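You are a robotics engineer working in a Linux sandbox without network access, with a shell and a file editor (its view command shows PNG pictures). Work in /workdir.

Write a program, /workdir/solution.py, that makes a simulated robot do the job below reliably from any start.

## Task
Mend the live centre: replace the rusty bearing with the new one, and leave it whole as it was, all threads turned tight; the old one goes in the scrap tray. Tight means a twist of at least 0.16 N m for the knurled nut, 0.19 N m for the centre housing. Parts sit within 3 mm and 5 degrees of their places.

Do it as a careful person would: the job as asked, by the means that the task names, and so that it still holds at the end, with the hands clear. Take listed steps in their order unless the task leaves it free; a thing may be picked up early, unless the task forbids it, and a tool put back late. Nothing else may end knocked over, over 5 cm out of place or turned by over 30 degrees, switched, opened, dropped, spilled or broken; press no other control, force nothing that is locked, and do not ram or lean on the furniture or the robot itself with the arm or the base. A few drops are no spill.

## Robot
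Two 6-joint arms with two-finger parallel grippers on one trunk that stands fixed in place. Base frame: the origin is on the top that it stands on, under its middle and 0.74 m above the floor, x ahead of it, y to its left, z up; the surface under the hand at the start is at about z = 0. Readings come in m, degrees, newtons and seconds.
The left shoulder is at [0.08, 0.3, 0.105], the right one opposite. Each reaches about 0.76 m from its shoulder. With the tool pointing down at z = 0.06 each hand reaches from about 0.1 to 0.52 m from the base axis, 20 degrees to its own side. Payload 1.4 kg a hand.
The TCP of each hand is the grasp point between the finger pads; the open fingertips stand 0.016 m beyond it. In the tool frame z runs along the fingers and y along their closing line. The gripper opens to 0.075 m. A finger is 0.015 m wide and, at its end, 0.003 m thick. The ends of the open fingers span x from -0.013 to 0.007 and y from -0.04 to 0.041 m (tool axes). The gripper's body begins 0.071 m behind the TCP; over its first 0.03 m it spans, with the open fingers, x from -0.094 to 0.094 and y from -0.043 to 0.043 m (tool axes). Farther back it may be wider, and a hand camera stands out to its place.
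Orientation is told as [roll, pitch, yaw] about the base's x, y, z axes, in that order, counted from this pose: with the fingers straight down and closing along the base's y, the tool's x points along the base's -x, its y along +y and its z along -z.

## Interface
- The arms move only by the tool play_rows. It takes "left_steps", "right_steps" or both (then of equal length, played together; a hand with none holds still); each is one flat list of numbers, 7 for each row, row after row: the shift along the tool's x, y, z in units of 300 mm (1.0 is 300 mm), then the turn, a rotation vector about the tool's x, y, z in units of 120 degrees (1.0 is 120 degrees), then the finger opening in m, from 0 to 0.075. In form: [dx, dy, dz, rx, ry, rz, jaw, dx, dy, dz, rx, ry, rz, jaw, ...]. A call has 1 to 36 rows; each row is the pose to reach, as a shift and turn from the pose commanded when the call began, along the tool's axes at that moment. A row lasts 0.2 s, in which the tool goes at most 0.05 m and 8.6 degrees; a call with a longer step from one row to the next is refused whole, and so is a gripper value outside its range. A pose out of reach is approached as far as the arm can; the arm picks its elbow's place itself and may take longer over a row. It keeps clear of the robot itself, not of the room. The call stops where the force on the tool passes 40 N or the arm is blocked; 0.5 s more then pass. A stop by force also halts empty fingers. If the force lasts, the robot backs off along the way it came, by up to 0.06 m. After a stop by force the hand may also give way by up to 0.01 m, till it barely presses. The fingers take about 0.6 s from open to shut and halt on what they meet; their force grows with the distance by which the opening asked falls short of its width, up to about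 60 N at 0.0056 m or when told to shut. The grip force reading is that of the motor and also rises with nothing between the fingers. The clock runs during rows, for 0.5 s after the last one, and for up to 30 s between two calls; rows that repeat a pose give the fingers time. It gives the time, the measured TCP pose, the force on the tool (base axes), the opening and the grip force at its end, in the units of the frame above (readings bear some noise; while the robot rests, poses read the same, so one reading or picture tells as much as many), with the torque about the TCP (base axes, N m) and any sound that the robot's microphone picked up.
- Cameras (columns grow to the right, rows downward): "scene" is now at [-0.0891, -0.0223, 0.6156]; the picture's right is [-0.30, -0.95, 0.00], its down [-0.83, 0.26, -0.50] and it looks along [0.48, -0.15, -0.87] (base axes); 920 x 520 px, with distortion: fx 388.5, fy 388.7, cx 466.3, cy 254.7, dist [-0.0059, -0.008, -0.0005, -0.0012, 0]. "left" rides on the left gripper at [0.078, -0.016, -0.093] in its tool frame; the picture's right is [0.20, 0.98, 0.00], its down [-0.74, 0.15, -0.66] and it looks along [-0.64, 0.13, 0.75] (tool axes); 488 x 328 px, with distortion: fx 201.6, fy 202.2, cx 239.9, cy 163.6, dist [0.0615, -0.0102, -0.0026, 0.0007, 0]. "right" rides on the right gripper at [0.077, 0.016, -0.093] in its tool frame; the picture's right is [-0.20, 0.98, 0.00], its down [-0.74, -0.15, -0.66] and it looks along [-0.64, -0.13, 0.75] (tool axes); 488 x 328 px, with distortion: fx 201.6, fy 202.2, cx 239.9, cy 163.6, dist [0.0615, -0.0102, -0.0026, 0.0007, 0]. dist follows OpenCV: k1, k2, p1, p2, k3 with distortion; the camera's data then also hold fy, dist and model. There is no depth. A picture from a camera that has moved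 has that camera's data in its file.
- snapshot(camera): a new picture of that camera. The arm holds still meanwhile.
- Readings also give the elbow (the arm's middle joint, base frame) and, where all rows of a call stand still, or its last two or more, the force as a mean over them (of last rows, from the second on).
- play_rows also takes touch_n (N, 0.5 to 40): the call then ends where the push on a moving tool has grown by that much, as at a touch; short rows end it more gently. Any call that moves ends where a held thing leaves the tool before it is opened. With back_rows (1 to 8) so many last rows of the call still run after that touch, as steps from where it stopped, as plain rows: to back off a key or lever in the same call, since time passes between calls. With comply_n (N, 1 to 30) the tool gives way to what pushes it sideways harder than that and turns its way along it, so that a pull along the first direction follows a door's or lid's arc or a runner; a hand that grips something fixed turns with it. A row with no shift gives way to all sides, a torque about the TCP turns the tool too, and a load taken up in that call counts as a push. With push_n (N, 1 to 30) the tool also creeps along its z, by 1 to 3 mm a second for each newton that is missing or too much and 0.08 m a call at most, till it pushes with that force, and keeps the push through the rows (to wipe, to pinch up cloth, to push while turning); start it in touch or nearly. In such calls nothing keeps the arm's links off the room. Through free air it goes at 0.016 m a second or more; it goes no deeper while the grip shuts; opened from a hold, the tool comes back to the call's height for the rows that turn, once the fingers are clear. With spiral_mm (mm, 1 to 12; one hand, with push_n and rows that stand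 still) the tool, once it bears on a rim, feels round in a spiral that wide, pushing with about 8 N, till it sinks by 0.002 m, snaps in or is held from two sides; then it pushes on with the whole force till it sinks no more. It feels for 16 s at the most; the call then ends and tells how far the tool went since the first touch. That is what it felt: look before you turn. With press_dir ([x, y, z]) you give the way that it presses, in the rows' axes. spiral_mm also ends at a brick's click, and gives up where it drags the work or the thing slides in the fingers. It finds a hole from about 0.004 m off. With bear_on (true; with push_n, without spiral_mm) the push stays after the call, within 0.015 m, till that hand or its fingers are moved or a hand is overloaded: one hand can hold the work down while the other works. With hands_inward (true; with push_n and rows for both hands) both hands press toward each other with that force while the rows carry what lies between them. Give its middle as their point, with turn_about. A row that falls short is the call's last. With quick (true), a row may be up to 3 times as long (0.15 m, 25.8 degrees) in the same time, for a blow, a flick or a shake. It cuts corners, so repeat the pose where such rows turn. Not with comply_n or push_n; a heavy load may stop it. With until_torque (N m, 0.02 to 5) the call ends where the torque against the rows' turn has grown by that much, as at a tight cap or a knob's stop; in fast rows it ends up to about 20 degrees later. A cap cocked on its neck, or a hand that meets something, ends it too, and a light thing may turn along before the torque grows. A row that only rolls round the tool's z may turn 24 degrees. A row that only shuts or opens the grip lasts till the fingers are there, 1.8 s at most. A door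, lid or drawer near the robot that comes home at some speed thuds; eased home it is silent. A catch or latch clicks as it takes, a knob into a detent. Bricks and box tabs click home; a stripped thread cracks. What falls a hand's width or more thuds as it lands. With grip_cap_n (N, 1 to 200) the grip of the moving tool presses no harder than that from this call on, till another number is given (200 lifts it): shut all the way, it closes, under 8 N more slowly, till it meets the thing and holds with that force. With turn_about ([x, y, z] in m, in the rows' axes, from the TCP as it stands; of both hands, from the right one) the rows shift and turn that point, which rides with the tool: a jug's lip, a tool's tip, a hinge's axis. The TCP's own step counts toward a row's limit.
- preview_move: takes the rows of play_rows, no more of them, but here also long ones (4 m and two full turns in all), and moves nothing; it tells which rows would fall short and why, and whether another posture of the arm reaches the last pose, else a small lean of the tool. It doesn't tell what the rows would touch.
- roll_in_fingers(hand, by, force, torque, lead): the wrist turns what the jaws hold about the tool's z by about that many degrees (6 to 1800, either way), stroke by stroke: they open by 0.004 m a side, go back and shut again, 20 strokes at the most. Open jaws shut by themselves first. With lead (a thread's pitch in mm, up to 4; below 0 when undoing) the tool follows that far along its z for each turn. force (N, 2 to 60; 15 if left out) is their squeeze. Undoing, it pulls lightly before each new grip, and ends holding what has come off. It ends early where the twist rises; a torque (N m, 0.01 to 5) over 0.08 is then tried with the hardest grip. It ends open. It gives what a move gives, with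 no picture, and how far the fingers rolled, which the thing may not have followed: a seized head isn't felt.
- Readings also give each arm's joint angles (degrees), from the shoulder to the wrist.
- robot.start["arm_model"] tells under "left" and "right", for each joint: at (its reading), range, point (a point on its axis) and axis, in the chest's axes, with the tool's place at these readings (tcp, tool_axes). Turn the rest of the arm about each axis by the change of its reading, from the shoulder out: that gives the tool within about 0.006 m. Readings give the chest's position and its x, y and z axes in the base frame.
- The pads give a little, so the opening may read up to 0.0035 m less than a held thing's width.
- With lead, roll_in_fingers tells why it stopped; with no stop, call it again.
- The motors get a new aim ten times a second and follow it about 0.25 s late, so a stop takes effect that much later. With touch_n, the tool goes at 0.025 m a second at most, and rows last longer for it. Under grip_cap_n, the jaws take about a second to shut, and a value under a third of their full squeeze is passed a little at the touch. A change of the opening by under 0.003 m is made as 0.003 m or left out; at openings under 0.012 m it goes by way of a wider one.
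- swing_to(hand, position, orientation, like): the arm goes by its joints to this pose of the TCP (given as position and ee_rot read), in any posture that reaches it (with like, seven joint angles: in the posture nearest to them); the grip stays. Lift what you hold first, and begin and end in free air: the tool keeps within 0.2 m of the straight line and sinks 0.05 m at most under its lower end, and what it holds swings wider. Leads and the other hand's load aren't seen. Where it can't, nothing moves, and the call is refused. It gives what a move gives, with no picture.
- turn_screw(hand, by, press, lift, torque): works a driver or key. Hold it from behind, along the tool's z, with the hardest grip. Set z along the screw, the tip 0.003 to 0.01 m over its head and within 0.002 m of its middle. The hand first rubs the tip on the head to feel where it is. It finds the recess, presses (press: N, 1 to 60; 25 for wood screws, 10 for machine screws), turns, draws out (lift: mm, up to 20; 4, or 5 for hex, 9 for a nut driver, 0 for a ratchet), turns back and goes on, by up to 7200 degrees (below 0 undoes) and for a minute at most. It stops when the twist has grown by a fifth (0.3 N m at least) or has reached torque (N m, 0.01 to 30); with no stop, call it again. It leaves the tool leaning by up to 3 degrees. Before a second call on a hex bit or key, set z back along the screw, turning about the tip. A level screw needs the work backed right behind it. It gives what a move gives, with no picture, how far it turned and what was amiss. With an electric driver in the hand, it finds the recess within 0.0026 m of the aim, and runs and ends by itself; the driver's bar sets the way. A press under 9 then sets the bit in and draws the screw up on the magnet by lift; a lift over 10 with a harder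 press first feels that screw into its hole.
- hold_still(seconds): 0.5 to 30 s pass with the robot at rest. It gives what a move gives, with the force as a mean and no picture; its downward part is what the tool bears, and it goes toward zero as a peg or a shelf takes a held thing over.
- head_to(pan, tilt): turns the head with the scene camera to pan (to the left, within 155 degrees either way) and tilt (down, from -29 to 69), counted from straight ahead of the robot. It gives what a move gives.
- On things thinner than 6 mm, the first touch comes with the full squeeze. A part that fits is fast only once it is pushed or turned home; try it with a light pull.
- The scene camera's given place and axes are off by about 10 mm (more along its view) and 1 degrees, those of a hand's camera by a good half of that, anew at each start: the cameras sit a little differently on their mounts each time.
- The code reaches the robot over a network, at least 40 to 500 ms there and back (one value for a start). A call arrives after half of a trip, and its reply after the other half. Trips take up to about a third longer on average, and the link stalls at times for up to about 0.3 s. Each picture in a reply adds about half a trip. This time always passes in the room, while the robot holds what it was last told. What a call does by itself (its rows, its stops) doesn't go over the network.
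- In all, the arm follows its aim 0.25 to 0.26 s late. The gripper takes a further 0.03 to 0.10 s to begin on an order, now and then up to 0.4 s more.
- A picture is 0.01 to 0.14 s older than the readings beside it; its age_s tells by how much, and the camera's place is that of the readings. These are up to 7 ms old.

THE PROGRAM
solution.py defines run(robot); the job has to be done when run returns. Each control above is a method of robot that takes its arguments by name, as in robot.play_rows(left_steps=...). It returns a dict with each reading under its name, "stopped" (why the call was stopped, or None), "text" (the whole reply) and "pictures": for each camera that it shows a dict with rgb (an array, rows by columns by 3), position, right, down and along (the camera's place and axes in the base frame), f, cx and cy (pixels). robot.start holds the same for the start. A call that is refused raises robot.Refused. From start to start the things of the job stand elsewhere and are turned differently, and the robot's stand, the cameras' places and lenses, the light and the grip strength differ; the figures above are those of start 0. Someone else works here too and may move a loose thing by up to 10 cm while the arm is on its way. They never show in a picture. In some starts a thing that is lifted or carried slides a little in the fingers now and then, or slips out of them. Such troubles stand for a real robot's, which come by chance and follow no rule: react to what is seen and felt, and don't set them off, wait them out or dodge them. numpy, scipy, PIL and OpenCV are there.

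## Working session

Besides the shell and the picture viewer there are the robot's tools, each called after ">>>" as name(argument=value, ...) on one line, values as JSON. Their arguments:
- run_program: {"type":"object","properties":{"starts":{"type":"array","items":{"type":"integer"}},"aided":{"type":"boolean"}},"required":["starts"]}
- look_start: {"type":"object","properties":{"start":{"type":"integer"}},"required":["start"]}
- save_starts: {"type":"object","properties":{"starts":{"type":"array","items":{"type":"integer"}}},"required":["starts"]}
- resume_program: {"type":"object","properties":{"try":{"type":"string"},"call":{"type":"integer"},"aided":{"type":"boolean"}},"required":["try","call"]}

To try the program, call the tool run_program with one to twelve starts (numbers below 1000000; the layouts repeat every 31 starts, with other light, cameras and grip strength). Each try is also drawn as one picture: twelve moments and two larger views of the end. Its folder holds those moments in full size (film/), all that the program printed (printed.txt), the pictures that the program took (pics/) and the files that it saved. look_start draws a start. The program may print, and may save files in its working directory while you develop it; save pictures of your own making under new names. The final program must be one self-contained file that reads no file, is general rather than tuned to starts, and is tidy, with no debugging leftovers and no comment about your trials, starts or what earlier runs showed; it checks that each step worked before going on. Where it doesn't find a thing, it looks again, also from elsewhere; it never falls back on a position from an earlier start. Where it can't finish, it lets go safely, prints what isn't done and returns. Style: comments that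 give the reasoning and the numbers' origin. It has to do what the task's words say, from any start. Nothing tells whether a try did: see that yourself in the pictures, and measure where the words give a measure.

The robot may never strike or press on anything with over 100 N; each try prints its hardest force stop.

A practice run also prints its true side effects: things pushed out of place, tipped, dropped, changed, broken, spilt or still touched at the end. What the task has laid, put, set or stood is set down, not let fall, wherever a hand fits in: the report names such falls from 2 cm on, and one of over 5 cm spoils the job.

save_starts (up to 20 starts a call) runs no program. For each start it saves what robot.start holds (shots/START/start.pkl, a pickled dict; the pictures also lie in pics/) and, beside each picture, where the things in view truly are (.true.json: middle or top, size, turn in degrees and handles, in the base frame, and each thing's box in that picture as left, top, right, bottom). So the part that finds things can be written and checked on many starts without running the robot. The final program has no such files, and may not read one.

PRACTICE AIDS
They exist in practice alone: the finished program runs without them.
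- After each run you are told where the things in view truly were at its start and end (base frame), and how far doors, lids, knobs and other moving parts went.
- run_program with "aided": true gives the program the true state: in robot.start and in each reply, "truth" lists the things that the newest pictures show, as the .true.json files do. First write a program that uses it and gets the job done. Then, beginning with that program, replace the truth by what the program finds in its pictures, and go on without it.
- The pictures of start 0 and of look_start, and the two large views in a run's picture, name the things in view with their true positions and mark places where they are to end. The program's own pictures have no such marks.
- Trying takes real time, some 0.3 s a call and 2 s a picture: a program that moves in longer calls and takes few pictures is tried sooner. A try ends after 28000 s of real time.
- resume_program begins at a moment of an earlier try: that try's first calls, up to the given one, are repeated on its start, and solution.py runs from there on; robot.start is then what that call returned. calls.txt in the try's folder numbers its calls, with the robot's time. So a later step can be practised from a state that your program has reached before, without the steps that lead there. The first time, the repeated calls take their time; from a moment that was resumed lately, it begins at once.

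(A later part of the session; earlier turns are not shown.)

```bash
cd /workdir; sed -n 381,560p runs/050_start132/out.txt | cut -c1-230
```

```text
=== rusty bearing: scrap
  stance yaw_rel 0 tilt 0 room 18
    #177 t=307.6 play_ l n=9 p=[191.9, 87.7, 157.5] e=[-0.2, -0.3, -59.3] F=[1.1, -3.3, 1.2] Tz=0.04 o=0.05 g=0.0 
    #178 t=309.6 play_ l n=7 p=[187.8, 84.8, 71.1] e=[-0.2, -0.3, -59.3] F=[0.5, 0.2, 1.0] Tz=-0.02 o=0.05 g=0.1 
    #179 snapshot left
  fixture [1.00: o1.00 c1.00 t0.66]  [ 0.13  0.79  0.17  0.1   0.5  -1.21  3.44  3.9   1.38 -0.05 -0.78] shift [0.48 0.12 0.07 0.21 0.05]
    #180 t=311.0 play_ l n=3 p=[190.0, 86.4, 70.4] e=[-0.1, -0.4, -59.4] F=[0.2, -1.9, 0.2] Tz=0.05 o=0.05 g=0.1 
    #181 t=312.8 play_ l n=3 p=[191.0, 86.9, 70.7] e=[0.3, -0.5, -59.5] F=[-0.1, -3.1, 1.5] Tz=0.02 o=0.034 g=30.8 
    #182 t=314.6 play_ l n=6 p=[190.0, 88.0, 78.6] e=[-0.1, 0.0, -59.6] F=[-0.1, 0.3, -3.3] Tz=0.04 o=0.034 g=31.0 
        T rusty bearing [0.19, 0.09, 0.065] tilt 0 z [0.059, 0.071]
    #183 t=316.6 play_ l n=7 p=[192.4, 86.3, 156.6] e=[-0.3, -0.2, -59.8] F=[-2.0, 3.2, -2.4] Tz=0.02 o=0.034 g=31.0 
        T rusty bearing [0.192, 0.087, 0.144] tilt 0 z [0.138, 0.149]
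=== rusty bearing: scrap
  stance yaw_rel 0 tilt -0 room 30
    #184 t=318.9 play_ l n=8 p=[172.5, -2.3, 161.9] e=[-0.2, -11.8, -65.0] F=[0.7, -0.1, 1.2] Tz=-0.07 o=0.0 g=10.4 ['heard: thud', 'stopped in row 4 (left hand): the held thing left the tool; the commanded pose is now the measure
        T rusty bearing [0.286, -0.546, 0.011] tilt 93 z [-0.012, 0.033]
PRINT Rusty bearing: the rusty bearing slipped out; trying again.
=== rusty bearing: scrap
    #185 t=319.7 swing l n=0 p=[173.0, -3.1, 162.1] e=[-0.3, -12.0, -65.0] F=[0.6, -0.2, -0.4] Tz=0.03 o=0.0 g=9.9 ['heard: thud']
        T rusty bearing [0.541, -0.547, -0.705] tilt 17 z [-0.718, -0.693]
    #186 t=321.1 play_ l n=3 p=[171.8, -3.2, 162.0] e=[-0.2, -11.9, -65.1] F=[0.5, 0.4, 0.4] Tz=-0.04 o=0.0121 g=0.0 
        T rusty bearing [0.565, -0.572, -0.722] tilt 90 z [-0.747, -0.698]
    #187 t=322.2 head_ r n=0 p=[271.9, -297.1, 422.5] e=[-1.0, -67.7, 2.0] F=[0.4, 0.2, 0.8] Tz=-0.01 o=0.0399 g=0.1 
    #188 snapshot scene
  feet [1.00: o1.00 c0.98 t1.00] [0.0055, -0.0036, -0.0032, 0.0057, 0.0091, -0.0024]
PRINT Looking for the rusty bearing.
    #189 snapshot left
  spy rusty bearing [0.27: o0.27 c0.29 t0.41] [0.1276, -0.0564, 0.0002, -0.0] tint [-0.45 -0.04 -0.02]
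  rummage rusty bearing [0.42: o0.42 c0.62 t0.82] [0.1471, -0.3049, 0.0003, -0.0897, 1.489] lean 85
    #190 t=325.9 play_ l n=9 p=[264.3, 246.4, 413.7] e=[3.3, -66.2, -17.8] F=[0.0, -1.6, -1.9] Tz=0.07 o=0.0121 g=0.1 
    #191 t=327.3 head_ r n=0 p=[271.9, -297.1, 422.5] e=[-1.0, -67.7, 2.0] F=[-0.5, 0.4, -0.2] Tz=0.02 o=0.0399 g=0.0 
    #192 snapshot scene
  feet [0.98: o0.98 c0.98 t1.00] [0.0059, -0.004, -0.0036, 0.0057, 0.0085, -0.0014]
  spy rusty bearing [0.18: o0.33 c0.12 t0.48] [0.2243, 0.4027, 0.0002, -0.0] tint [-0.53 -0.04  0.  ]
  rummage rusty bearing [0.51: o0.51 c0.56 t0.64] [0.1412, -0.214, -0.0049, -0.0924, 1.1769] lean 68
    #193 t=330.2 head_ r n=0 p=[271.9, -297.1, 422.4] e=[-1.0, -67.7, 2.0] F=[0.0, 0.0, -0.4] Tz=-0.03 o=0.0399 g=0.0 
    #194 snapshot scene
  feet [1.00: o1.00 c0.99 t1.00] [0.0064, -0.0036, -0.0033, 0.0054, 0.0081, -0.0023]
  spy rusty bearing [0.05: o0.42 c0.04 t0.46] [0.2371, 0.3829, -0.0, -0.0] tint [-0.37 -0.03  0.  ]
  rummage rusty bearing [0.40: o0.40 c0.51 t0.63] [0.1423, -0.2286, -0.0007, -0.6938, 1.1763] lean 78
    #195 t=333.6 head_ r n=0 p=[271.9, -297.1, 422.4] e=[-1.0, -67.7, 2.0] F=[0.4, -0.1, 0.0] Tz=0.01 o=0.0399 g=0.1 
    #196 snapshot scene
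  feet [1.00: o1.00 c0.99 t1.00] [0.0045, -0.0044, -0.0044, 0.0058, 0.0097, -0.0016]
  spy rusty bearing [0.13: o0.27 c0.09 t0.47] [0.225, 0.4044, 0.0001, -0.0] tint [-0.48 -0.05  0.  ]
  rummage rusty bearing [0.51: o0.51 c0.61 t0.62] [0.1406, -0.2071, -0.0034, 0.0952, 1.1637] lean 67
    #197 t=338.2 play_ l n=11 p=[61.8, -72.7, 163.5] e=[-4.3, -2.0, -6.2] F=[0.0, 4.1, -2.7] Tz=-0.07 o=0.0121 g=0.0 
    #198 snapshot left
  spy rusty bearing [0.55: o0.55 c0.59 t0.34] [0.2469, 0.2007, 0.0014, -0.0] tint [ 0.13 -0.09 -0.11]
  rummage rusty bearing [0.42: o0.42 c0.73 t0.67] [0.1404, -0.23, 0.0086, -0.3069, 1.0247] lean 61
=== rusty bearing: scrap
  stance yaw_rel 0 tilt 10 room 83
    #199 t=342.1 play_ l n=11 p=[263.5, 245.9, 413.8] e=[3.4, -66.6, -17.4] F=[-1.1, -2.2, -1.5] Tz=0.08 o=0.0121 g=0.0 
    #200 t=344.9 play_ r n=10 p=[157.1, 0.9, 174.8] e=[1.1, -10.3, 72.2] F=[-1.4, -2.5, -2.6] Tz=0.03 o=0.0399 g=0.0 
    #201 snapshot right
  fixture [1.00: o1.00 c1.00 t0.68]  [-0.02  0.54  0.45  0.5  -1.79 -2.65  4.46 -2.77  2.45 -0.18 -0.69] shift [ 0.89 -2.55  0.52  2.75 -0.67]
  stance yaw_rel -15 tilt 20 room 5
  hook yaw_rel 15 tilt 30 room 3
    #202 t=348.7 play_ r n=11 p=[235.8, 192.6, 61.5] e=[1.0, -31.5, 81.0] F=[-2.3, -6.1, -1.4] Tz=0.07 o=0.0 g=43.0 
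    #203 snapshot right
  loose rusty bearing [0.67: o0.67 c0.69 t0.37] [0.2489, 0.2174, -0.0004, -0.007, -0.0024] off [ 1.94 16.68 -1.73] tint [ 0.12  0.01 -0.19]
  rummage rusty bearing [0.57: o0.57 c0.56 t0.44] [0.2426, 0.1984, 0.0051, -0.2555, 0.0691] lean 15
=== rusty bearing: scrap
  stance yaw_rel 50 tilt 30 room 4
  hook yaw_rel -10 tilt 30 room 1
    #204 t=352.4 play_ r n=10 p=[236.5, 208.1, 63.1] e=[2.1, -31.5, 55.1] F=[-2.5, -6.3, -0.9] Tz=0.04 o=0.0 g=42.9 
    #205 snapshot right
  loose rusty bearing [0.64: o0.64 c0.69 t0.37] [0.2527, 0.2182, -0.0012, -0.0046, -0.0061] off [ 3.87  0.88 -0.87] tint [ 0.06  0.09 -0.23]
  rummage rusty bearing [0.43: o0.43 c0.59 t0.34] [0.2483, 0.2169, -0.0022, -0.1249, 1.312] lean 76
    #206 t=354.3 play_ r n=5 p=[245.9, 220.6, 39.9] e=[1.6, -31.3, 55.8] F=[-2.5, -5.5, 0.2] Tz=-0.06 o=0.0 g=43.3 
    #207 t=355.5 play_ r n=3 p=[247.7, 221.2, 39.7] e=[1.5, -31.4, 55.8] F=[-2.4, -4.9, -0.6] Tz=-0.05 o=0.0 g=42.8 
    #208 t=356.7 play_ r n=3 p=[250.3, 222.3, 40.0] e=[1.6, -31.8, 55.8] F=[-0.1, 0.9, 2.4] Tz=-0.06 o=0.0 g=43.4 
    #209 t=358.3 play_ r n=5 p=[251.8, 227.2, 35.8] e=[2.0, -33.2, 55.6] F=[-0.2, 1.1, 6.4] Tz=-0.03 o=0.0 g=42.8 
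        T red bearing [0.253, 0.216, 0.005] tilt 0 z [0.0, 0.009]
  touch: over 7.5 depth 5 side [-1.74  6.24]
    #210 t=360.1 play_ r n=6 p=[208.2, 233.5, 33.9] e=[1.8, -33.8, 55.0] F=[2.0, 7.4, 1.4] Tz=0.07 o=0.0 g=43.5 
        T red bearing [0.218, 0.229, 0.005] tilt 0 z [0.0, 0.009]
    #211 t=361.3 play_ r n=3 p=[205.1, 232.3, 58.4] e=[1.1, -33.0, 55.8] F=[-0.1, -0.4, -1.5] Tz=-0.01 o=0.0 g=43.0 
=== rusty bearing: scrap
  stance yaw_rel 20 tilt 0 room 15
    #212 t=365.1 play_ r n=14 p=[274.3, -245.9, 406.0] e=[3.5, -64.1, 8.2] F=[-1.0, 0.3, -3.2] Tz=-0.06 o=0.0 g=43.1 
    #213 t=368.1 play_ l n=10 p=[210.2, 215.8, 44.6] e=[0.4, 0.1, -8.9] F=[-0.2, -1.5, 1.3] Tz=-0.02 o=0.0534 g=0.0 
    #214 snapshot left
  loose rusty bearing [0.52: o0.52 c0.60 t0.36] [0.2181, 0.2307, -0.0036, -0.0048, 0.0056] off [ 5.34 12.47 -3.62] tint [-0.22  0.21 -0.27]
  rummage rusty bearing [0.54: o0.54 c0.77 t0.43] [0.2206, 0.2343, -0.0042, 0.4969, 0.5006] lean 40
=== rusty bearing: scrap
  stance yaw_rel 50 tilt 30 room 6
    #215 t=371.4 play_ l n=10 p=[273.2, 240.3, 407.0] e=[3.3, -64.3, -17.9] F=[-0.6, -1.4, -3.1] Tz=0.05 o=0.0388 g=0.0 
    #216 t=375.4 play_ r n=15 p=[215.0, 230.6, 44.8] e=[-0.1, -30.4, 121.3] F=[-1.8, -5.7, -1.6] Tz=-0.01 o=0.0536 g=0.0 
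    #217 snapshot right
  loose rusty bearing [0.61: o0.61 c0.66 t0.44] [0.2061, 0.2382, -0.0017, -0.0148, -0.0054] off [-11.96   7.48   1.95] tint [-0.52  0.29 -0.27]
  rummage rusty bearing [0.57: o0.57 c0.56 t0.47] [0.2067, 0.2397, -0.0036, 0.0158, -0.0595] lean 4
=== rusty bearing: scrap
  stance yaw_rel 15 tilt 0 room 14
    #218 t=379.8 play_ r n=15 p=[262.9, -244.6, 416.5] e=[7.3, -66.5, 5.3] F=[0.5, -1.5, -2.8] Tz=0.06 o=0.0405 g=0.1 
        T red bearing [0.216, 0.227, 0.005] tilt 0 z [0.0, 0.009]
    #219 t=382.8 play_ l n=10 p=[203.2, 234.8, 41.7] e=[0.4, 0.2, -8.5] F=[0.0, -1.2, 1.9] Tz=-0.03 o=0.0529 g=0.1 
    #220 snapshot left
  loose rusty bearing [0.55: o0.55 c0.57 t0.40] [0.2164, 0.2293, -0.0028, -0.0005, 0.0044] off [10.25 -8.92 -1.09] tint [-0.13  0.16 -0.25]
  rummage rusty bearing [0.49: o0.49 c0.86 t0.46] [0.2095, 0.2246, 0.001, 0.0611, 0.9681] lean 56
=== rusty bearing: scrap
  stance yaw_rel 50 tilt 30 room 7
    #221 t=386.3 play_ l n=10 p=[266.5, 244.9, 414.1] e=[3.4, -66.2, -17.7] F=[0.0, -1.5, -0.8] Tz=0.06 o=0.0408 g=0.0 
    #222 t=389.9 play_ r n=15 p=[214.9, 228.7, 45.2] e=[-0.2, -30.5, 121.4] F=[-2.8, -5.8, -1.6] Tz=0.0 o=0.0536 g=0.1 
    #223 snapshot right
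  loose rusty bearing [0.64: o0.64 c0.66 t0.41] [0.2055, 0.236, -0.0016, -0.0172, -0.002] off [-10.82   6.72   1.21] tint [-0.47  0.27 -0.26]
  rummage rusty bearing [0.64: o0.64 c0.59 t0.44] [0.2064, 0.234, -0.0032, -0.1004, -0.0558] lean 7
=== rusty bearing: scrap
  stance yaw_rel 15 tilt 0 room 15
    #224 t=394.2 play_ r n=15 p=[262.5, -243.4, 416.2] e=[6.9, -66.3, 5.7] F=[1.5, -1.5, -3.4] Tz=0.06 o=0.0405 g=0.0 
    #225 t=397.3 play_ l n=10 p=[205.1, 232.6, 43.7] e=[0.3, 0.0, -9.5] F=[0.4, -0.9, 1.8] Tz=-0.07 o=0.0529 g=0.1 
    #226 snapshot left
  loose rusty bearing [0.55: o0.55 c0.60 t0.40] [0.2168, 0.2275, -0.0037, 0.0055, 0.0126] off [11.24 -8.52 -2.16] tint [-0.21  0.16 -0.25]
  rummage rusty bearing [0.41: o0.41 c0.79 t0.48] [0.2097, 0.2229, -0.0006, 0.1031, 0.8692] lean 50
=== rusty bearing: scrap
  stance yaw_rel 55 tilt 30 room 6
    #227 t=400.8 play_ l n=10 p=[264.1, 245.4, 413.7] e=[3.2, -66.2, -17.5] F=[-0.2, -1.5, -0.5] Tz=0.07 o=0.0408 g=0.0 
    #228 t=404.6 play_ r n=15 p=[215.2, 225.4, 42.8] e=[-0.3, -30.2, 126.4] F=[-2.2, -6.9, -1.6] Tz=-0.01 o=0.0536 g=0.0 
    #229 snapshot right
  loose rusty bearing [0.64: o0.64 c0.66 t0.48] [0.2039, 0.2341, -0.0017, -0.0203, 0.0007] off [-12.92   6.66   2.04] tint [-0.33  0.14 -0.23]
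  rummage rusty bearing [0.50: o0.50 c0.59 t0.49] [0.2081, 0.2259, -0.0016, -0.1258, -0.1759] lean 12
=== rusty bearing: scrap
  stance yaw_rel 20 tilt 0 room 16
    #230 t=409.0 play_ r n=15 p=[263.5, -246.8, 414.8] e=[7.2, -66.6, 5.4] F=[0.5, -1.4, -1.9] Tz=0.03 o=0.0405 g=0.1 
        T red bearing [0.212, 0.224, 0.005] tilt 0 z [0.0, 0.009]
    #231 t=411.9 play_ l n=10 p=[203.0, 231.8, 42.6] e=[0.6, 0.3, -5.0] F=[0.0, -0.9, 2.2] Tz=-0.03 o=0.0529 g=0.2 
    #232 snapshot left
  loose rusty bearing [0.52: o0.52 c0.54 t0.38] [0.2122, 0.2252, -0.0029, 0.0051, 0.0025] off [ 8.34 -8.92 -1.17] tint [-0.13  0.17 -0.25]
  rummage rusty bearing [0.48: o0.48 c0.82 t0.47] [0.2061, 0.2204, 0.001, -0.0499, 1.0014] lean 57
=== rusty bearing: scrap
  stance yaw_rel 10 tilt 0 room 13
    #233 t=414.0 play_ l n=4 p=[209.4, 222.1, 42.6] e=[0.6, 0.2, -18.1] F=[0.1, 0.6, 1.4] Tz=0.04 o=0.0529 g=0.0 
    #234 snapshot left
  loose rusty bearing [0.55: o0.55 c0.56 t0.37] [0.2121, 0.2244, -0.0025, 0.0096, 0.0055] off [-0.08 -0.77  0.3 ] tint [-0.3   0.17 -0.26]
  rummage rusty bearing [0.57: o0.57 c0.53 t0.48] [0.2095, 0.225, -0.0031, -0.0174, 0.0456] lean 3
    #235 t=416.0 play_ l n=5 p=[210.5, 220.8, 19.5] e=[0.2, 0.2, -16.9] F=[-0.3, -0.9, 1.3] Tz=-0.02 o=0.0529 g=0.1 
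    #236 t=417.4 play_ l n=4 p=[209.8, 221.4, 15.5] e=[0.1, 0.3, -17.5] F=[0.1, -0.6, 14.1] Tz=0.06 o=0.0527 g=0.0 
  touch: over 3.4 depth 5 side [-1.73 -0.5 ]
    #237 t=419.4 play_ l n=3 p=[210.0, 221.5, 15.8] e=[0.0, 0.3, -17.6] F=[-1.2, -0.8, 7.6] Tz=0.0 o=0.0304 g=32.2 
        T red bearing [0.211, 0.222, 0.005] tilt 0 z [0.0, 0.009]
PRINT Rusty bearing: the fingers shut to 30 mm, which is not its width; trying again.
=== rusty bearing: scrap
    #238 t=420.6 play_ l n=3 p=[209.2, 218.5, 16.0] e=[-0.9, 0.4, -17.6] F=[-1.2, -0.6, 6.4] Tz=0.02 o=0.0422 g=0.0 
    #239 t=422.2 play_ l n=5 p=[208.8, 217.0, 58.8] e=[-0.2, 0.2, -17.6] F=[0.1, 0.8, -1.9] Tz=-0.04 o=0.0423 g=0.2 
    #240 t=423.9 head_ r n=0 p=[262.6, -246.8, 415.4] e=[7.3, -66.7, 5.2] F=[1.0, -1.9, -1.9] Tz=0.03 o=0.0405 g=0.0 
    #241 snapshot scene
  feet [1.00: o1.00 c0.98 t1.00] [0.0056, -0.0034, -0.0032, 0.0061, 0.009, -0.0023]
  watch [0.98: o0.98 c0.81 t0.82] [0.2367, 0.4133, -0.0005, 0.0]
  stance yaw_rel 15 tilt 0 room 13
    #242 t=426.0 play_ l n=4 p=[210.2, 221.0, 42.4] e=[0.0, 0.0, -12.6] F=[-0.7, -0.7, 2.5] Tz=-0.02 o=0.0534 g=0.0 
    #243 snapshot left
  loose rusty bearing [0.48: o0.48 c0.57 t0.37] [0.2123, 0.2233, -0.0034, 0.0048, 0.0062] off [ 0.13 -1.13 -0.88] tint [-0.35  0.24 -0.28]
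  rummage rusty bearing [0.52: o0.52 c0.53 t0.43] [0.2074, 0.2239, -0.0018, -0.0604, 0.2161] lean 13
  spy rusty bearing [0.48: o0.48 c0.49 t0.46] [0.2188, 0.2238, -0.0005, -0.0] tint [-0.17 -0.01 -0.01]
  rummage rusty bearing [0.67: o0.67 c0.53 t0.50] [0.2078, 0.2233, -0.002, -0.0618, 0.0744] lean 6
    #244 t=428.1 play_ l n=3 p=[205.2, 218.5, 21.6] e=[0.0, 0.1, -12.8] F=[0.2, 0.9, 1.8] Tz=-0.01 o=0.0534 g=0.0 
    #245 t=429.3 play_ l n=3 p=[207.4, 219.6, 23.5] e=[0.1, -0.8, -12.7] F=[2.0, -1.8, 0.8] Tz=0.03 o=0.0534 g=0.0 
    #246 t=430.7 play_ l n=4 p=[205.4, 221.3, 15.5] e=[0.3, -0.1, -12.7] F=[-1.5, -2.2, 12.8] Tz=-0.02 o=0.0532 g=0.0 
  touch: over 1.0 depth 5 side [-1.88 -0.09]
    #247 t=432.9 play_ l n=3 p=[205.7, 221.5, 15.9] e=[0.3, -0.2, -12.8] F=[0.1, -1.7, 5.5] Tz=0.01 o=0.0303 g=31.8 
PRINT Rusty bearing: the fingers shut to 30 mm, which is not its width; trying again.
=== rusty bearing: scrap
    #248 t=434.3 play_ l n=3 p=[205.0, 218.4, 16.4] e=[-0.7, -0.1, -12.8] F=[-1.3, -1.6, 6.5] Tz=0.0 o=0.0422 g=0.1 
    #249 t=435.9 play_ l n=5 p=[203.2, 216.7, 59.0] e=[-0.1, -0.2, -12.7] F=[0.9, 0.2, -1.5] Tz=-0.06 o=0.0422 g=0.0 
    #250 t=437.0 head_ r n=0 p=[262.2, -247.0, 415.7] e=[7.4, -66.7, 5.1] F=[-0.1, -0.8, 0.2] Tz=0.01 o=0.0405 g=0.0 
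    #251 snapshot scene
  feet [1.00: o1.00 c0.98 t1.00] [0.0055, -0.0033, -0.0033, 0.0063, 0.0093, -0.0024]
  watch [0.98: o0.98 c0.84 t0.82] [0.2368, 0.4132, -0.0004, 0.0]
  stance yaw_rel 15 tilt 0 room 19
    #252 t=439.0 play_ l n=4 p=[206.4, 221.9, 44.5] e=[0.1, -0.4, -13.7] F=[-1.0, -0.2, 1.4] Tz=0.06 o=0.0532 g=0.0 
    #253 snapshot left
  loose rusty bearing [0.55: o0.55 c0.61 t0.39] [0.2122, 0.2221, -0.0036, 0.0064, 0.0061] off [ 4.4  -1.2  -3.59] tint [-0.27  0.17 -0.26]
  rummage rusty bearing [0.48: o0.48 c0.56 t0.36] [0.2092, 0.222, -0.0031, 0.0999, -0.0634] lean 7
    #254 t=441.0 play_ l n=5 p=[211.1, 218.4, 20.1] e=[0.1, 0.0, -13.9] F=[1.0, -0.1, 1.3] Tz=-0.07 o=0.0532 g=0.0 
    #255 t=442.4 play_ l n=4 p=[210.6, 218.5, 15.5] e=[0.2, 0.1, -13.8] F=[1.7, -1.3, 15.5] Tz=-0.09 o=0.053 g=0.0 
  touch: over 4.4 depth 5 side [-0.72 -0.05]
    #256 t=444.4 play_ l n=3 p=[210.7, 218.2, 15.9] e=[0.3, 0.0, -13.5] F=[1.4, 0.8, 5.9] Tz=0.01 o=0.0303 g=29.5 
        T red bearing [0.211, 0.22, 0.005] tilt 0 z [0.0, 0.009]
PRINT Rusty bearing: the fingers shut to 30 mm, which is not its width; trying again.
=== rusty bearing: scrap
    #257 t=445.8 play_ l n=3 p=[211.1, 219.4, 16.0] e=[0.9, 0.0, -13.5] F=[0.0, 2.5, 7.3] Tz=0.01 o=0.0422 g=0.2 
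```

```bash
cd /workdir; sed -n 170,262p runs/050_start137/out.txt | cut -c1-230
```

```text
    #83 t=176.7 play_ r n=7 p=[179.2, -177.8, 148.6] e=[-7.2, 1.9, 159.7] F=[3.0, -1.6, 1.0] Tz=-0.04 o=0.0289 g=52.8 
  stroke turned 5.64 by 123 
    #84 t=180.5 play_ r n=15 p=[185.7, -192.4, 148.5] e=[7.1, 0.9, -82.5] F=[0.8, 1.2, 1.7] Tz=0.06 o=0.0478 g=0.1 
  wound off [-1.75  1.05  1.87]
    #85 t=182.3 play_ r n=3 p=[186.3, -191.6, 147.4] e=[6.3, 0.9, -82.0] F=[-0.1, -1.4, -1.2] Tz=-0.03 o=0.0289 g=30.7 
    #86 t=183.7 play_ r n=4 p=[186.7, -191.6, 147.5] e=[5.7, 0.6, -82.1] F=[-0.1, -2.6, -5.2] Tz=0.02 o=0.0289 g=30.2 
    #87 t=188.1 play_ r n=19 p=[178.5, -177.7, 157.8] e=[-6.6, 2.0, 161.7] F=[-0.2, 2.2, 0.8] Tz=-0.04 o=0.0289 g=29.7 
        T knurled nut [0.189, -0.21, 0.139] tilt 1 z [0.133, 0.146]
  stroke turned 6.31 by 244 
  pulled [-2.87  0.95  8.73]
    #88 t=189.0 play_ r n=1 p=[181.7, -177.3, 164.4] e=[-5.8, 2.2, 162.4] F=[-1.6, 0.0, -3.3] Tz=-0.03 o=0.0289 g=30.2 
        T knurled nut [0.191, -0.208, 0.146] tilt 2 z [0.139, 0.153]
=== knurled nut: park
  stance yaw_rel 0 tilt 0 room 39
    #89 t=192.4 play_ r n=10 p=[155.0, -98.0, 180.6] e=[-3.4, -3.8, 86.4] F=[-0.2, -0.2, 0.8] Tz=-0.05 o=0.0 g=0.0 ['stopped in row 6 (right hand): the held thing left the tool; the commanded pose is now the measured one']
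        T knurled nut [0.406, -0.857, -0.067] tilt 136 z [-0.084, -0.05]
PRINT Knurled nut: the knurled nut slipped out; trying again.
=== knurled nut: park
    #90 t=193.3 swing r n=0 p=[154.9, -97.7, 180.6] e=[-3.4, -3.9, 86.5] F=[0.8, 0.0, 0.0] Tz=-0.03 o=0.0 g=0.1 ['heard: thud, thud, thud']
        T knurled nut [0.623, -0.766, -0.725] tilt 37 z [-0.741, -0.709]
    #91 t=194.7 play_ r n=3 p=[154.8, -97.9, 179.6] e=[-3.0, -3.6, 86.7] F=[-0.7, -2.7, -2.6] Tz=-0.03 o=0.0119 g=0.1 
        T knurled nut [0.619, -0.764, -0.734] tilt 0 z [-0.74, -0.728]
    #92 t=195.8 head_ r n=0 p=[154.7, -98.2, 179.7] e=[-2.9, -3.5, 86.7] F=[-0.8, -1.6, -2.1] Tz=-0.02 o=0.0119 g=0.0 
    #93 snapshot scene
  feet [1.00: o1.00 c0.98 t1.00] [-0.006, 0.007, -0.0035, -0.0123, -0.0175, -0.0038]
PRINT Looking for the knurled nut.
    #94 snapshot right
  spy knurled nut [0.33: o0.33 c0.41 t0.99] [0.1565, -0.1609, 0.0001, -0.0] tint [-0.85 -0.33 -0.08]
  rummage knurled nut [0.47: o0.47 c0.61 t0.98] [0.152, -0.1969, 0.0012, 0.006, -1.2555] lean 72
    #95 t=199.3 play_ r n=9 p=[253.2, -238.3, 440.1] e=[-3.7, -72.2, 17.6] F=[-0.3, 1.2, -0.4] Tz=-0.03 o=0.0119 g=0.1 
    #96 t=200.6 head_ r n=0 p=[254.1, -239.9, 440.2] e=[-3.5, -72.4, 16.9] F=[0.4, 2.0, 0.4] Tz=-0.02 o=0.0119 g=0.0 
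    #97 snapshot scene
  feet [1.00: o1.00 c0.97 t1.00] [-0.0061, 0.0063, -0.0031, -0.0139, -0.0171, -0.0043]
  spy knurled nut [0.42: o0.42 c0.47 t0.98] [0.1598, -0.162, 0.0001, 0.0] tint [-0.64 -0.36 -0.09]
  rummage knurled nut [0.50: o0.50 c0.61 t0.98] [0.151, -0.2467, 0.0, 0.4018, 1.4122] lean 84
    #98 t=203.7 head_ r n=0 p=[254.0, -239.4, 440.3] e=[-2.8, -72.4, 16.1] F=[-0.9, -0.2, -1.4] Tz=-0.01 o=0.0119 g=0.1 
    #99 snapshot scene
  feet [1.00: o1.00 c0.99 t1.00] [-0.0077, 0.006, -0.0035, -0.0138, -0.0154, -0.0041]
  spy knurled nut [0.48: o0.48 c0.49 t0.98] [0.1591, -0.161, 0.0001, 0.0] tint [-0.66 -0.36 -0.08]
  rummage knurled nut [0.64: o0.64 c0.66 t0.97] [0.2032, -0.2578, 0.0021, 1.5375, 0.103] lean 88
=== knurled nut: park
  lay flat yaw_rel -105 tilt -20 room 12
    #100 t=208.3 play_ r n=12 p=[194.3, -265.6, 63.9] e=[6.9, 16.4, -83.2] F=[-0.5, -1.1, 0.8] Tz=0.0 o=0.047 g=0.2 
    #101 snapshot right
  loose knurled nut [0.32: o0.32 c0.39 t0.99] [0.218, -0.2476, 0.0006, 0.0036, -0.0038] off [14.84 10.23 -1.55] tint [-0.89 -0.36 -0.09]
  rummage knurled nut [0.40: o0.40 c0.56 t0.98] [0.217, -0.2473, -0.0023, -0.2206, 0.5808] lean 36
  spy knurled nut [0.28: o0.28 c0.37 t0.99] [0.2182, -0.2474, 0.0005, -0.0] tint [-0.89 -0.36 -0.09]
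  rummage knurled nut [0.50: o0.50 c0.68 t0.94] [0.1555, -0.2523, -0.0013, 0.1291, -0.5478] lean 32
=== knurled nut: park
PRINT Looking for the knurled nut.
    #102 snapshot right
  spy knurled nut [0.21: o0.21 c0.34 t0.96] [0.2228, -0.2562, 0.0002, 0.0] tint [-1.07 -0.35 -0.08]
  rummage knurled nut [0.53: o0.53 c0.72 t0.94] [0.1599, -0.2602, -0.0005, -0.0808, -0.561] lean 32
    #103 t=213.2 play_ r n=12 p=[252.7, -238.0, 437.8] e=[-3.3, -72.0, 17.3] F=[-0.7, 1.4, -2.1] Tz=-0.04 o=0.04 g=0.1 
    #104 t=214.8 head_ r n=0 p=[252.3, -236.8, 438.0] e=[-3.3, -72.0, 17.7] F=[-0.3, 1.0, -2.1] Tz=-0.07 o=0.04 g=0.0 
    #105 snapshot scene
  feet [1.00: o1.00 c0.98 t1.00] [-0.0059, 0.0064, -0.0031, -0.0137, -0.0174, -0.0045]
  spy knurled nut [0.55: o0.55 c0.46 t0.98] [0.1601, -0.162, -0.0, 0.0] tint [-0.64 -0.36 -0.08]
  rummage knurled nut [0.55: o0.55 c0.61 t0.98] [0.1511, -0.2466, 0.0001, 0.3826, 1.4314] lean 85
=== knurled nut: park
  stance yaw_rel 10 tilt 0 room -6
  hook yaw_rel -40 tilt 30 room 2
    #106 t=220.9 play_ r n=11 p=[116.9, -131.1, 62.5] e=[6.3, -30.7, 13.0] F=[1.1, 0.2, 2.1] Tz=0.02 o=0.0 g=30.8 
    #107 snapshot right
        T black distance ring [0.19, -0.21, 0.093] tilt 0 z [0.089, 0.097]
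  loose knurled nut [0.48: o0.48 c0.51 t0.95] [0.174, -0.1677, -0.0, 0.003, 0.0039] off [13.89 -5.71  0.01] tint [-0.7  -0.29 -0.07]
  rummage knurled nut [0.55: o0.55 c0.73 t0.95] [0.1623, -0.1714, 0.0057, 0.0042, 0.5742] lean 33
  spy knurled nut [0.41: o0.41 c0.47 t0.95] [0.175, -0.1676, -0.0006, 0.0] tint [-0.7  -0.29 -0.07]
  rummage knurled nut [0.52: o0.52 c0.60 t0.89] [0.1701, -0.1706, -0.0007, 0.5977, 1.165] lean 75
=== knurled nut: park
PRINT Looking for the knurled nut.
    #108 snapshot right
  spy knurled nut [0.45: o0.45 c0.40 t0.91] [0.1614, -0.2613, -0.0005, 0.0] tint [-0.7  -0.28 -0.07]
  rummage knurled nut [0.53: o0.53 c0.58 t0.94] [0.1518, -0.1674, 0.0007, 0.1877, 1.353] lean 78
    #109 t=225.6 play_ r n=12 p=[252.5, -242.0, 440.5] e=[-5.3, -73.0, 18.2] F=[-0.9, 1.4, 0.5] Tz=-0.06 o=0.0 g=30.9 
    #110 t=226.7 head_ r n=0 p=[255.5, -237.5, 442.6] e=[-9.6, -73.3, 24.1] F=[-0.2, 0.3, 0.8] Tz=-0.01 o=0.0 g=30.4 
    #111 snapshot scene
  feet [1.00: o1.00 c0.98 t1.00] [-0.0058, 0.0062, -0.003, -0.0141, -0.0176, -0.0045]
  spy knurled nut [0.48: o0.48 c0.47 t0.98] [0.1598, -0.1621, 0.0001, 0.0] tint [-0.64 -0.36 -0.09]
  rummage knurled nut [0.62: o0.62 c0.68 t0.96] [0.2024, -0.2574, -0.0003, 1.3578, 0.42] lean 81
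    #112 t=229.7 head_ r n=0 p=[255.4, -237.0, 442.3] e=[-7.2, -73.4, 21.6] F=[0.7, 0.6, 1.2] Tz=-0.03 o=0.0 g=30.5 
    #113 snapshot scene
  feet [1.00: o1.00 c0.99 t1.00] [-0.0079, 0.0058, -0.0036, -0.014, -0.0151, -0.0043]
  spy knurled nut [0.58: o0.58 c0.49 t0.98] [0.159, -0.1617, 0.0001, -0.0] tint [-0.64 -0.37 -0.08]
  rummage knurled nut [0.62: o0.62 c0.66 t0.97] [0.2029, -0.258, 0.0016, 1.533, 0.1199] lean 88
=== knurled nut: park
  stance yaw_rel 10 tilt 0 room -6
  hook yaw_rel -40 tilt 30 room 2
    #114 t=234.3 play_ r n=10 p=[114.7, -129.7, 62.9] e=[6.4, -30.7, 13.1] F=[0.9, -0.2, 2.1] Tz=0.03 o=0.0 g=31.2 
    #115 snapshot right
  loose knurled nut [0.48: o0.48 c0.52 t0.95] [0.1716, -0.1675, 0.0003, 0.0012, 0.0036] off [12.58 -5.8   0.25] tint [-0.7  -0.29 -0.07]
  rummage knurled nut [0.52: o0.52 c0.74 t0.96] [0.1604, -0.1708, 0.0053, 0.0002, 0.5719] lean 33
  spy knurled nut [0.52: o0.52 c0.48 t0.95] [0.1723, -0.1675, -0.0002, 0.0] tint [-0.71 -0.29 -0.07]
```

```bash
cd /workdir; cat dev/logs.py; cat dev/src/b_arm.py; ls dev
```

```text
import pickle,cv2,glob
def load(d):
    f=open(d.rstrip('/')+'/log.pkl','rb'); L=[]
    while True:
        try: n,kw,r=pickle.load(f)
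        except Exception: return L
        r['pictures']={k:{**v,'rgb':cv2.imdecode(v['rgb'],-1)} for k,v in r['pictures'].items()}; L.append((n,kw,r))
from a_geometry import *


# ---------------------------------------------------------------- one arm

class Arm:
    """Moves one arm along poses, making up for its soft joints.

    The tool truly is where it would be with `error` added to the model: six joint offsets, a shift
    of the base and two tilts of it.  Each look at the fixture improves that estimate, as in a
    Kalman filter with the mean `steady` and the covariance `doubt`.
    """
    # A joint gives way by its torque over STIFFNESS (N m / rad), and friction leaves it short of
    # its aim by SHORTFALL (going up, going down).  Both are ratios of aims to readings.
    STIFFNESS = np.array([80, 80, 80, 10, 10, 10.0])
    SHORTFALL = np.array([[0.55, 1.1, 0.9, 1.25, 1.0, 1.05], [-0.55, -1.3, -1.0, -1.15, -1.0, -1.05]])
    PLAY = np.array([0.27, 0.07, 0.03, 0.13, 0.15, 0.15])   # a link trails its motor so far, by the hand camera
    # The usual error and its spread: "2 to 6 degrees" in all, most of it in the light wrist.
    USUAL = np.array([0, 0.4, 0.4, 0, -0.6, 0, 0, 0, 0, -0.2, -0.8])
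    SPREAD = np.array([0.6, 0.7, 0.7, 2.6, 1.4, 3.2, 0.03, 0.03, 0.03, 0.35, 0.35])
    DRIFT = np.array([0.15, 0.2, 0.2, 0.35, 0.3, 0.5, 0.0003, 0.0003, 0.0003, 0.02, 0.02])    # from look to look
    SHY = np.array([[1.0], [-1.0]])         # an aim right at a joint's end counts as out of reach
    SPAN = 0.053                            # the opening round the widest ring

    def __init__(self, robot, side):
        self.robot, self.side = robot, side
        self.chain = Chain(robot.start["arm_model"][side], np.array(robot.start["chest position"]))
        self.base = self.chain.base[:2]
        self.error, self.steady, self.doubt, self.calibrated = self.USUAL, self.USUAL, np.diag(self.SPREAD ** 2), False
        self.trust_middle()
        self.shortfall = self.SHORTFALL.copy()
        self.berth, self.barred = 0.0, []   # more room to its own body, and the poses that taught it
        self.span = self.SPAN               # the opening that its room is reckoned with
        self.whim = 0.0                     # the yaw it prefers, counted from its own line
        self.load = 0.0                     # weight in the fingers, N
        self.held = self.grasp = None       # the part in the fingers, and its frame in the tool's
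        self.taken = self.pinch = None      # that frame as it was taken; the opening when it was last seen
        self.at_shaft = False               # what it holds is round the shaft or right over it
        self.camera = self.told_camera = None   # the camera's frame in the tool's: true, and as told
        self.camera_share = 0.0             # how much of the fingers' outline bears that out
        self.table = None                   # the table's colour in that camera
        self.aim, self.adrift = None, True  # the commanded joint angles; whether they are only a guess
        self.read(robot.start)
        self.jaw = min(self.opening, 0.075)

    def read(self, reply):
        def reading(name):
            return np.array(reply[f"{self.side}_{name}"], float)
        R = Rotation.from_euler("xyz", reading("ee_rot"), degrees=True).as_matrix() @ TOOL_DOWN
        # The angles and the pose are rounded separately, so their mean is finer than either.
        self.take_in((self.chain.mirror(reading("joint angles")[Chain.REAL]) + self.chain.joints(frame(reading("position"), R))) / 2)
        self.opening, self.twist, self.stopped = float(reading("opening")), reading("ft_torque")[2], reply.get("stopped") or ""

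    def take_in(self, motors):
        self.q = motors if self.aim is None else motors - self.PLAY * np.tanh((self.aim - motors) / 0.4)

    def footing(self, error):
        foot = frame(np.r_[self.base, 0])
        return foot @ frame(error[..., 6:9], about(0, error[..., 9]) @ about(1, error[..., 10])) @ inverse(foot)

    def placed(self, readings, error):
        """The tool's true frames at these readings."""
        return self.footing(error) @ self.chain.forward(readings + error[..., :6])

    def trust_middle(self):
        """In the middle of its reach the hand is only "some millimetres" off, so the errors cancel there."""
        middle = np.r_[self.base + [0.34, 0], 0.12, 0, 0]
        steps = np.r_[np.zeros((1, 11)), np.diag(0.01 * self.SPREAD)]
        off = self.placed(self.chain.joints(tool_frame(middle)), self.steady + steps)[:, :3, 3] - middle[:3]
        slopes = (off[1:] - off[0]).T / (0.01 * self.SPREAD)
        gain = self.doubt @ slopes.T @ np.linalg.inv(slopes @ self.doubt @ slopes.T + 0.003 ** 2 * np.eye(3))
        self.error = self.steady = self.steady + gain @ ([-0.001, 0, 0.002] - off[0])
        self.doubt = self.doubt - gain @ slopes @ self.doubt

    def learn(self, error, before, after):
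        """Takes in the error that a look gave, with its covariances before and after the look."""
        gain = self.doubt @ np.linalg.inv(before)
        self.steady, self.doubt = self.steady + gain @ (error - self.steady), self.doubt - gain @ (before - after) @ gain.T
        self.error, self.calibrated = error, True

    @property
    def tool(self):
        return self.placed(self.q, self.error)

    @property
    def pose(self):
        return pose_of(self.tool)

    def bearing_to(self, point):
        return atand(point[..., 1] - self.base[1], point[..., 0] - self.base[0])

    def joints(self, poses):
        """The readings at these poses.  Up high joint 4 runs out, and the tool leans outward as it must."""
        M = inverse(self.footing(self.error)) @ tool_frame(poses)
        for _ in range(6):
            q = self.chain.joints(M) - self.error[:6]
            excess = np.clip(q[..., 3] - self.chain.limits[1, 3] + 2.5, 0, 25)
            if excess.max() < 0.3:
                break
            M[..., :3, :3] = about(2, q[..., 0]) @ about(1, -excess) @ about(2, -q[..., 0]) @ M[..., :3, :3]
        return q

    def sag(self, q, load):
        z = self.chain.forward(q + np.r_[np.zeros((1, 6)), 0.01 * np.eye(6)])[:, 2, 3]
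        return np.degrees(load * (z[1:] - z[0]) / np.radians(0.01) / self.STIFFNESS)

    def play(self, aims, jaws, **options):
        """Sends joint aims as rows; tells whether they ran to their end."""
        M = self.chain.forward(np.r_[[self.aim], aims])
        steps = nudge_of(inverse(M[:-1]) @ M[1:])
        # Quick rows may be 0.15 m and 25.8 degrees long; a row that is split comes out a little longer.
        sizes = np.maximum(norm(steps[:, :3]) / 0.12, norm(steps[:, 3:]) / np.radians(25))
        parts = np.where(sizes < 1, 1, 1.3 * sizes + 1).astype(int)
        aims = np.vstack([np.linspace(a, b, n + 1)[1:] for a, b, n in zip([self.aim, *aims], aims, parts)])
        jaws = np.repeat(np.broadcast_to(jaws, len(parts)), parts)
        for first in range(0, len(aims), 36):
            some = slice(first, first + 36)
            rows = nudge_of(inverse(self.chain.forward(self.aim)) @ self.chain.forward(aims[some]))
            rows = np.c_[rows[:, :3] / 0.3, rows[:, 3:] / np.radians(120), jaws[some]]
            reply = self.robot.play_rows(**{self.side + "_steps": rows.ravel().tolist()}, quick=True, **options)
            done = not (reply["stopped"] or "as far as the arm can" in reply["text"])
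            self.aim, self.jaw = aims[some][-1] if done else None, jaws[some][-1]
            self.read(reply)
            if not done:
                self.load *= "left the tool" not in self.stopped
                if "would meet" in reply["text"]:
                    self.balk(aims[-1])
                return False
        return True

    def balk(self, aim):
        """The robot keeps wider of its own body than was reckoned; such a pose is avoided from now on."""
        self.berth = min(self.berth + 0.003, 0.009)
        self.barred.append(pose_of(self.placed(aim, self.error)))
        if norm(self.pose[:3] - self.barred[-1][:3]) > 0.02:     # an aim leads the hand by up to 1 cm
            raise Trouble("the arm would meet the robot's own body")

    def anchor(self):
        """Rows count from the commanded pose; this makes it known by commanding the present one."""
        self.aim = np.clip(self.q + self.sag(self.q, self.load), *self.chain.limits + self.SHY)
        M, like = self.chain.forward(self.aim), np.zeros(7)
        like[Chain.REAL] = self.chain.mirror(self.aim)
        angles = Rotation.from_matrix(M[:3, :3] @ TOOL_DOWN).as_euler("xyz", degrees=True)
        try:
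            self.read(self.robot.swing_to(hand=self.side, position=M[:3, 3].tolist(),
                                          orientation=angles.tolist(), like=like.tolist()))
            self.adrift = False
        except self.robot.Refused:          # too near its own body: right to a degree until the next move
            self.adrift = True

    def follow(self, poses, **options):
        return self.steer(self.joints(np.array(poses)), **options)

    def steer(self, goals, jaw=None, rest=0, load=None, learn=0.0, **options):
        """One row to a set of angles, and `rest` more at the last; each joint is led by its shortfall."""
        def band(q, weight):                # friction grows with the load on shoulder and elbow
            return self.shortfall + np.outer([0.4, -0.4], np.abs(self.sag(q, weight)) * [0, 1, 1, 0, 0, 0])
        if self.aim is None or self.adrift:
            self.anchor()
        load = self.load if load is None else load
        lead = np.clip(self.aim - self.q - self.sag(self.q, self.load), *band(self.q, self.load)[::-1])
        last, way, aims = self.q.copy(), np.zeros(6), []
        for q in goals:
            going = np.abs(q - last) > 0.06
            way[going], last[going] = np.sign(q - last)[going], q[going]
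            up, down = band(q, load)
            aims.append(q + np.select([way > 0, way < 0], [up, down], lead) + self.sag(q, load))
        self.load = load
        aims = np.clip(aims, *self.chain.limits + self.SHY)
        # The fingers move in rows of their own, which last until they are there.
        rows = [(self.aim, self.jaw)]
        for aim, opening in zip(aims, np.broadcast_to(self.jaw if jaw is None else jaw, len(aims))):
            rows += [(rows[-1][0], opening)] * int(abs(opening - rows[-1][1]) > 1e-4) + [(aim, opening)]
        done = self.play(*map(np.array, zip(*rows[1:], *rows[-1:] * rest)), **options)
        if done and learn:
            for j in np.flatnonzero(way):
                self.shortfall[int(way[j] < 0), j] += learn * np.clip(goals[-1, j] - self.q[j], -0.8, 0.8)
            self.shortfall = np.clip(self.shortfall, self.SHORTFALL - 1.2, self.SHORTFALL + 1.2)
        return done

    def line(self, pose, step=0.02, **options):
        here = self.pose
        change = pose - here
        change[3] = wrap(change[3])
        n = int(max(norm(change[:3]) / step, norm(change[3:]) / 12)) + 1
        shares = np.r_[np.arange(1, n), [n - 0.25] * (n > 1), n] / n    # a short last row ends gently
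        return self.follow(here + shares[:, None] * change, **options)

    def settle(self, pose, within=0.002):
        """Goes to a pose in free air; the joints stick and slip, so it may take a few goes."""
        for _ in range(3):
            if norm(self.pose[:3] - pose[:3]) > within:
                self.line(pose, rest=2, learn=0.3)

    def plumb(self, point, target, beyond):
        """Lowers a point of the tool through a target just below it, to within about 0.6 mm.

        Only the light wrist joints aim, always arriving from the same side.  Then only the shoulder
        moves, which near its own height goes straight down, while friction holds all the others.
        """
        wrist, shoulder, usual = np.array([0, 0, 0, 1, 1, 0]), np.array([0, 1, 0, 0, 0, 0]), self.shortfall.copy()
        for tries_left in range(5, -1, -1):
            at = apply(self.placed(self.q + np.r_[np.zeros((1, 6)), 0.01 * np.eye(6)], self.error), point[None])[:, 0]
            slopes = (at[1:] - at[0]).T / 0.01
            turn = np.linalg.pinv(slopes * (wrist + shoulder)) @ (target - at[0])
            say("  plumb miss", (slopes @ (turn * wrist) * 1000)[:2], "over", round((at[0, 2] - target[2]) * 1000, 1))  #DEV
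            if norm(slopes @ (turn * wrist)) < 0.0006 or not tries_left:
                break
            self.steer(self.q + wrist * (turn.clip(-2.5, 2.5) - [[1.5], [1.5], [0.4], [0]]), rest=1, learn=0.7)
        check_held(self)  #DEV
        self.steer(self.q + shoulder * (turn - beyond / slopes[2, 1]) * np.linspace(0, 1, 5)[1:, None], rest=1)
        self.shortfall = usual

    def touch_down(self, pose, beyond=0.014):
        """Lowers to a pose and on until something bears the hand; gives the height over the pose."""
        for depth in np.arange(0.005, beyond, 0.004):
            self.line(moved(pose, -depth * UP), step=0.008, rest=1)
            over = self.pose[2] - pose[2]
            if over + depth > 0.003:        # in free air the hand ends within 2 mm of its aim
                break
        say(f"  touch: over {over*1000:.1f} depth {depth*1000:.0f} side {(self.pose-pose)[:2]*1000}")  #DEV
        return over

    def grip(self, jaw, **options):
        """Stops pushing, then moves the fingers."""
        self.follow([self.pose] * 2, jaw=[self.jaw, jaw], **options)

    def shut_on(self, part, force):
        self.grip(0.0, grip_cap_n=force)
        if not self.has(part):
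            raise (Missed if self.opening < part.width else Trouble)(f"the fingers shut to {self.opening * 1000:.0f} mm, which is not its width")

    def has(self, part, slid=False):
        """The pads give by about 1 mm; a tapered part gets narrower as it slides out."""
        return self.jaw == 0 and -0.002 - slid * part.taper < self.opening + 0.001 - part.width < 0.002

    @property
    def held_at(self):
        return (self.tool @ self.grasp)[:3, 3]
__pycache__
aims.py
arm3.py
build.py
dry.py
dset.py
e1.py
e10.py
e2.py
e3.py
e4.py
e5.py
e6.py
e7.py
e8.py
e9.py
ed.py
fing.py
fit_body.py
fit_body2.py
fit_err.py
fixcal.py
hook.py
inject.py
kin.py
kin2.py
lib0.py
lib1.py
lib2.py
logs.py
m1.py
mkset.py
mont.py
replay.py
src
vis0.py
vis1.py
viz.py
x1.py
x10.py
x11.py
x12.py
x13.py
x14.py
x2.py
x3.py
x4.py
x5.py
x6.py
x7.py
x8.py
x9.py
```

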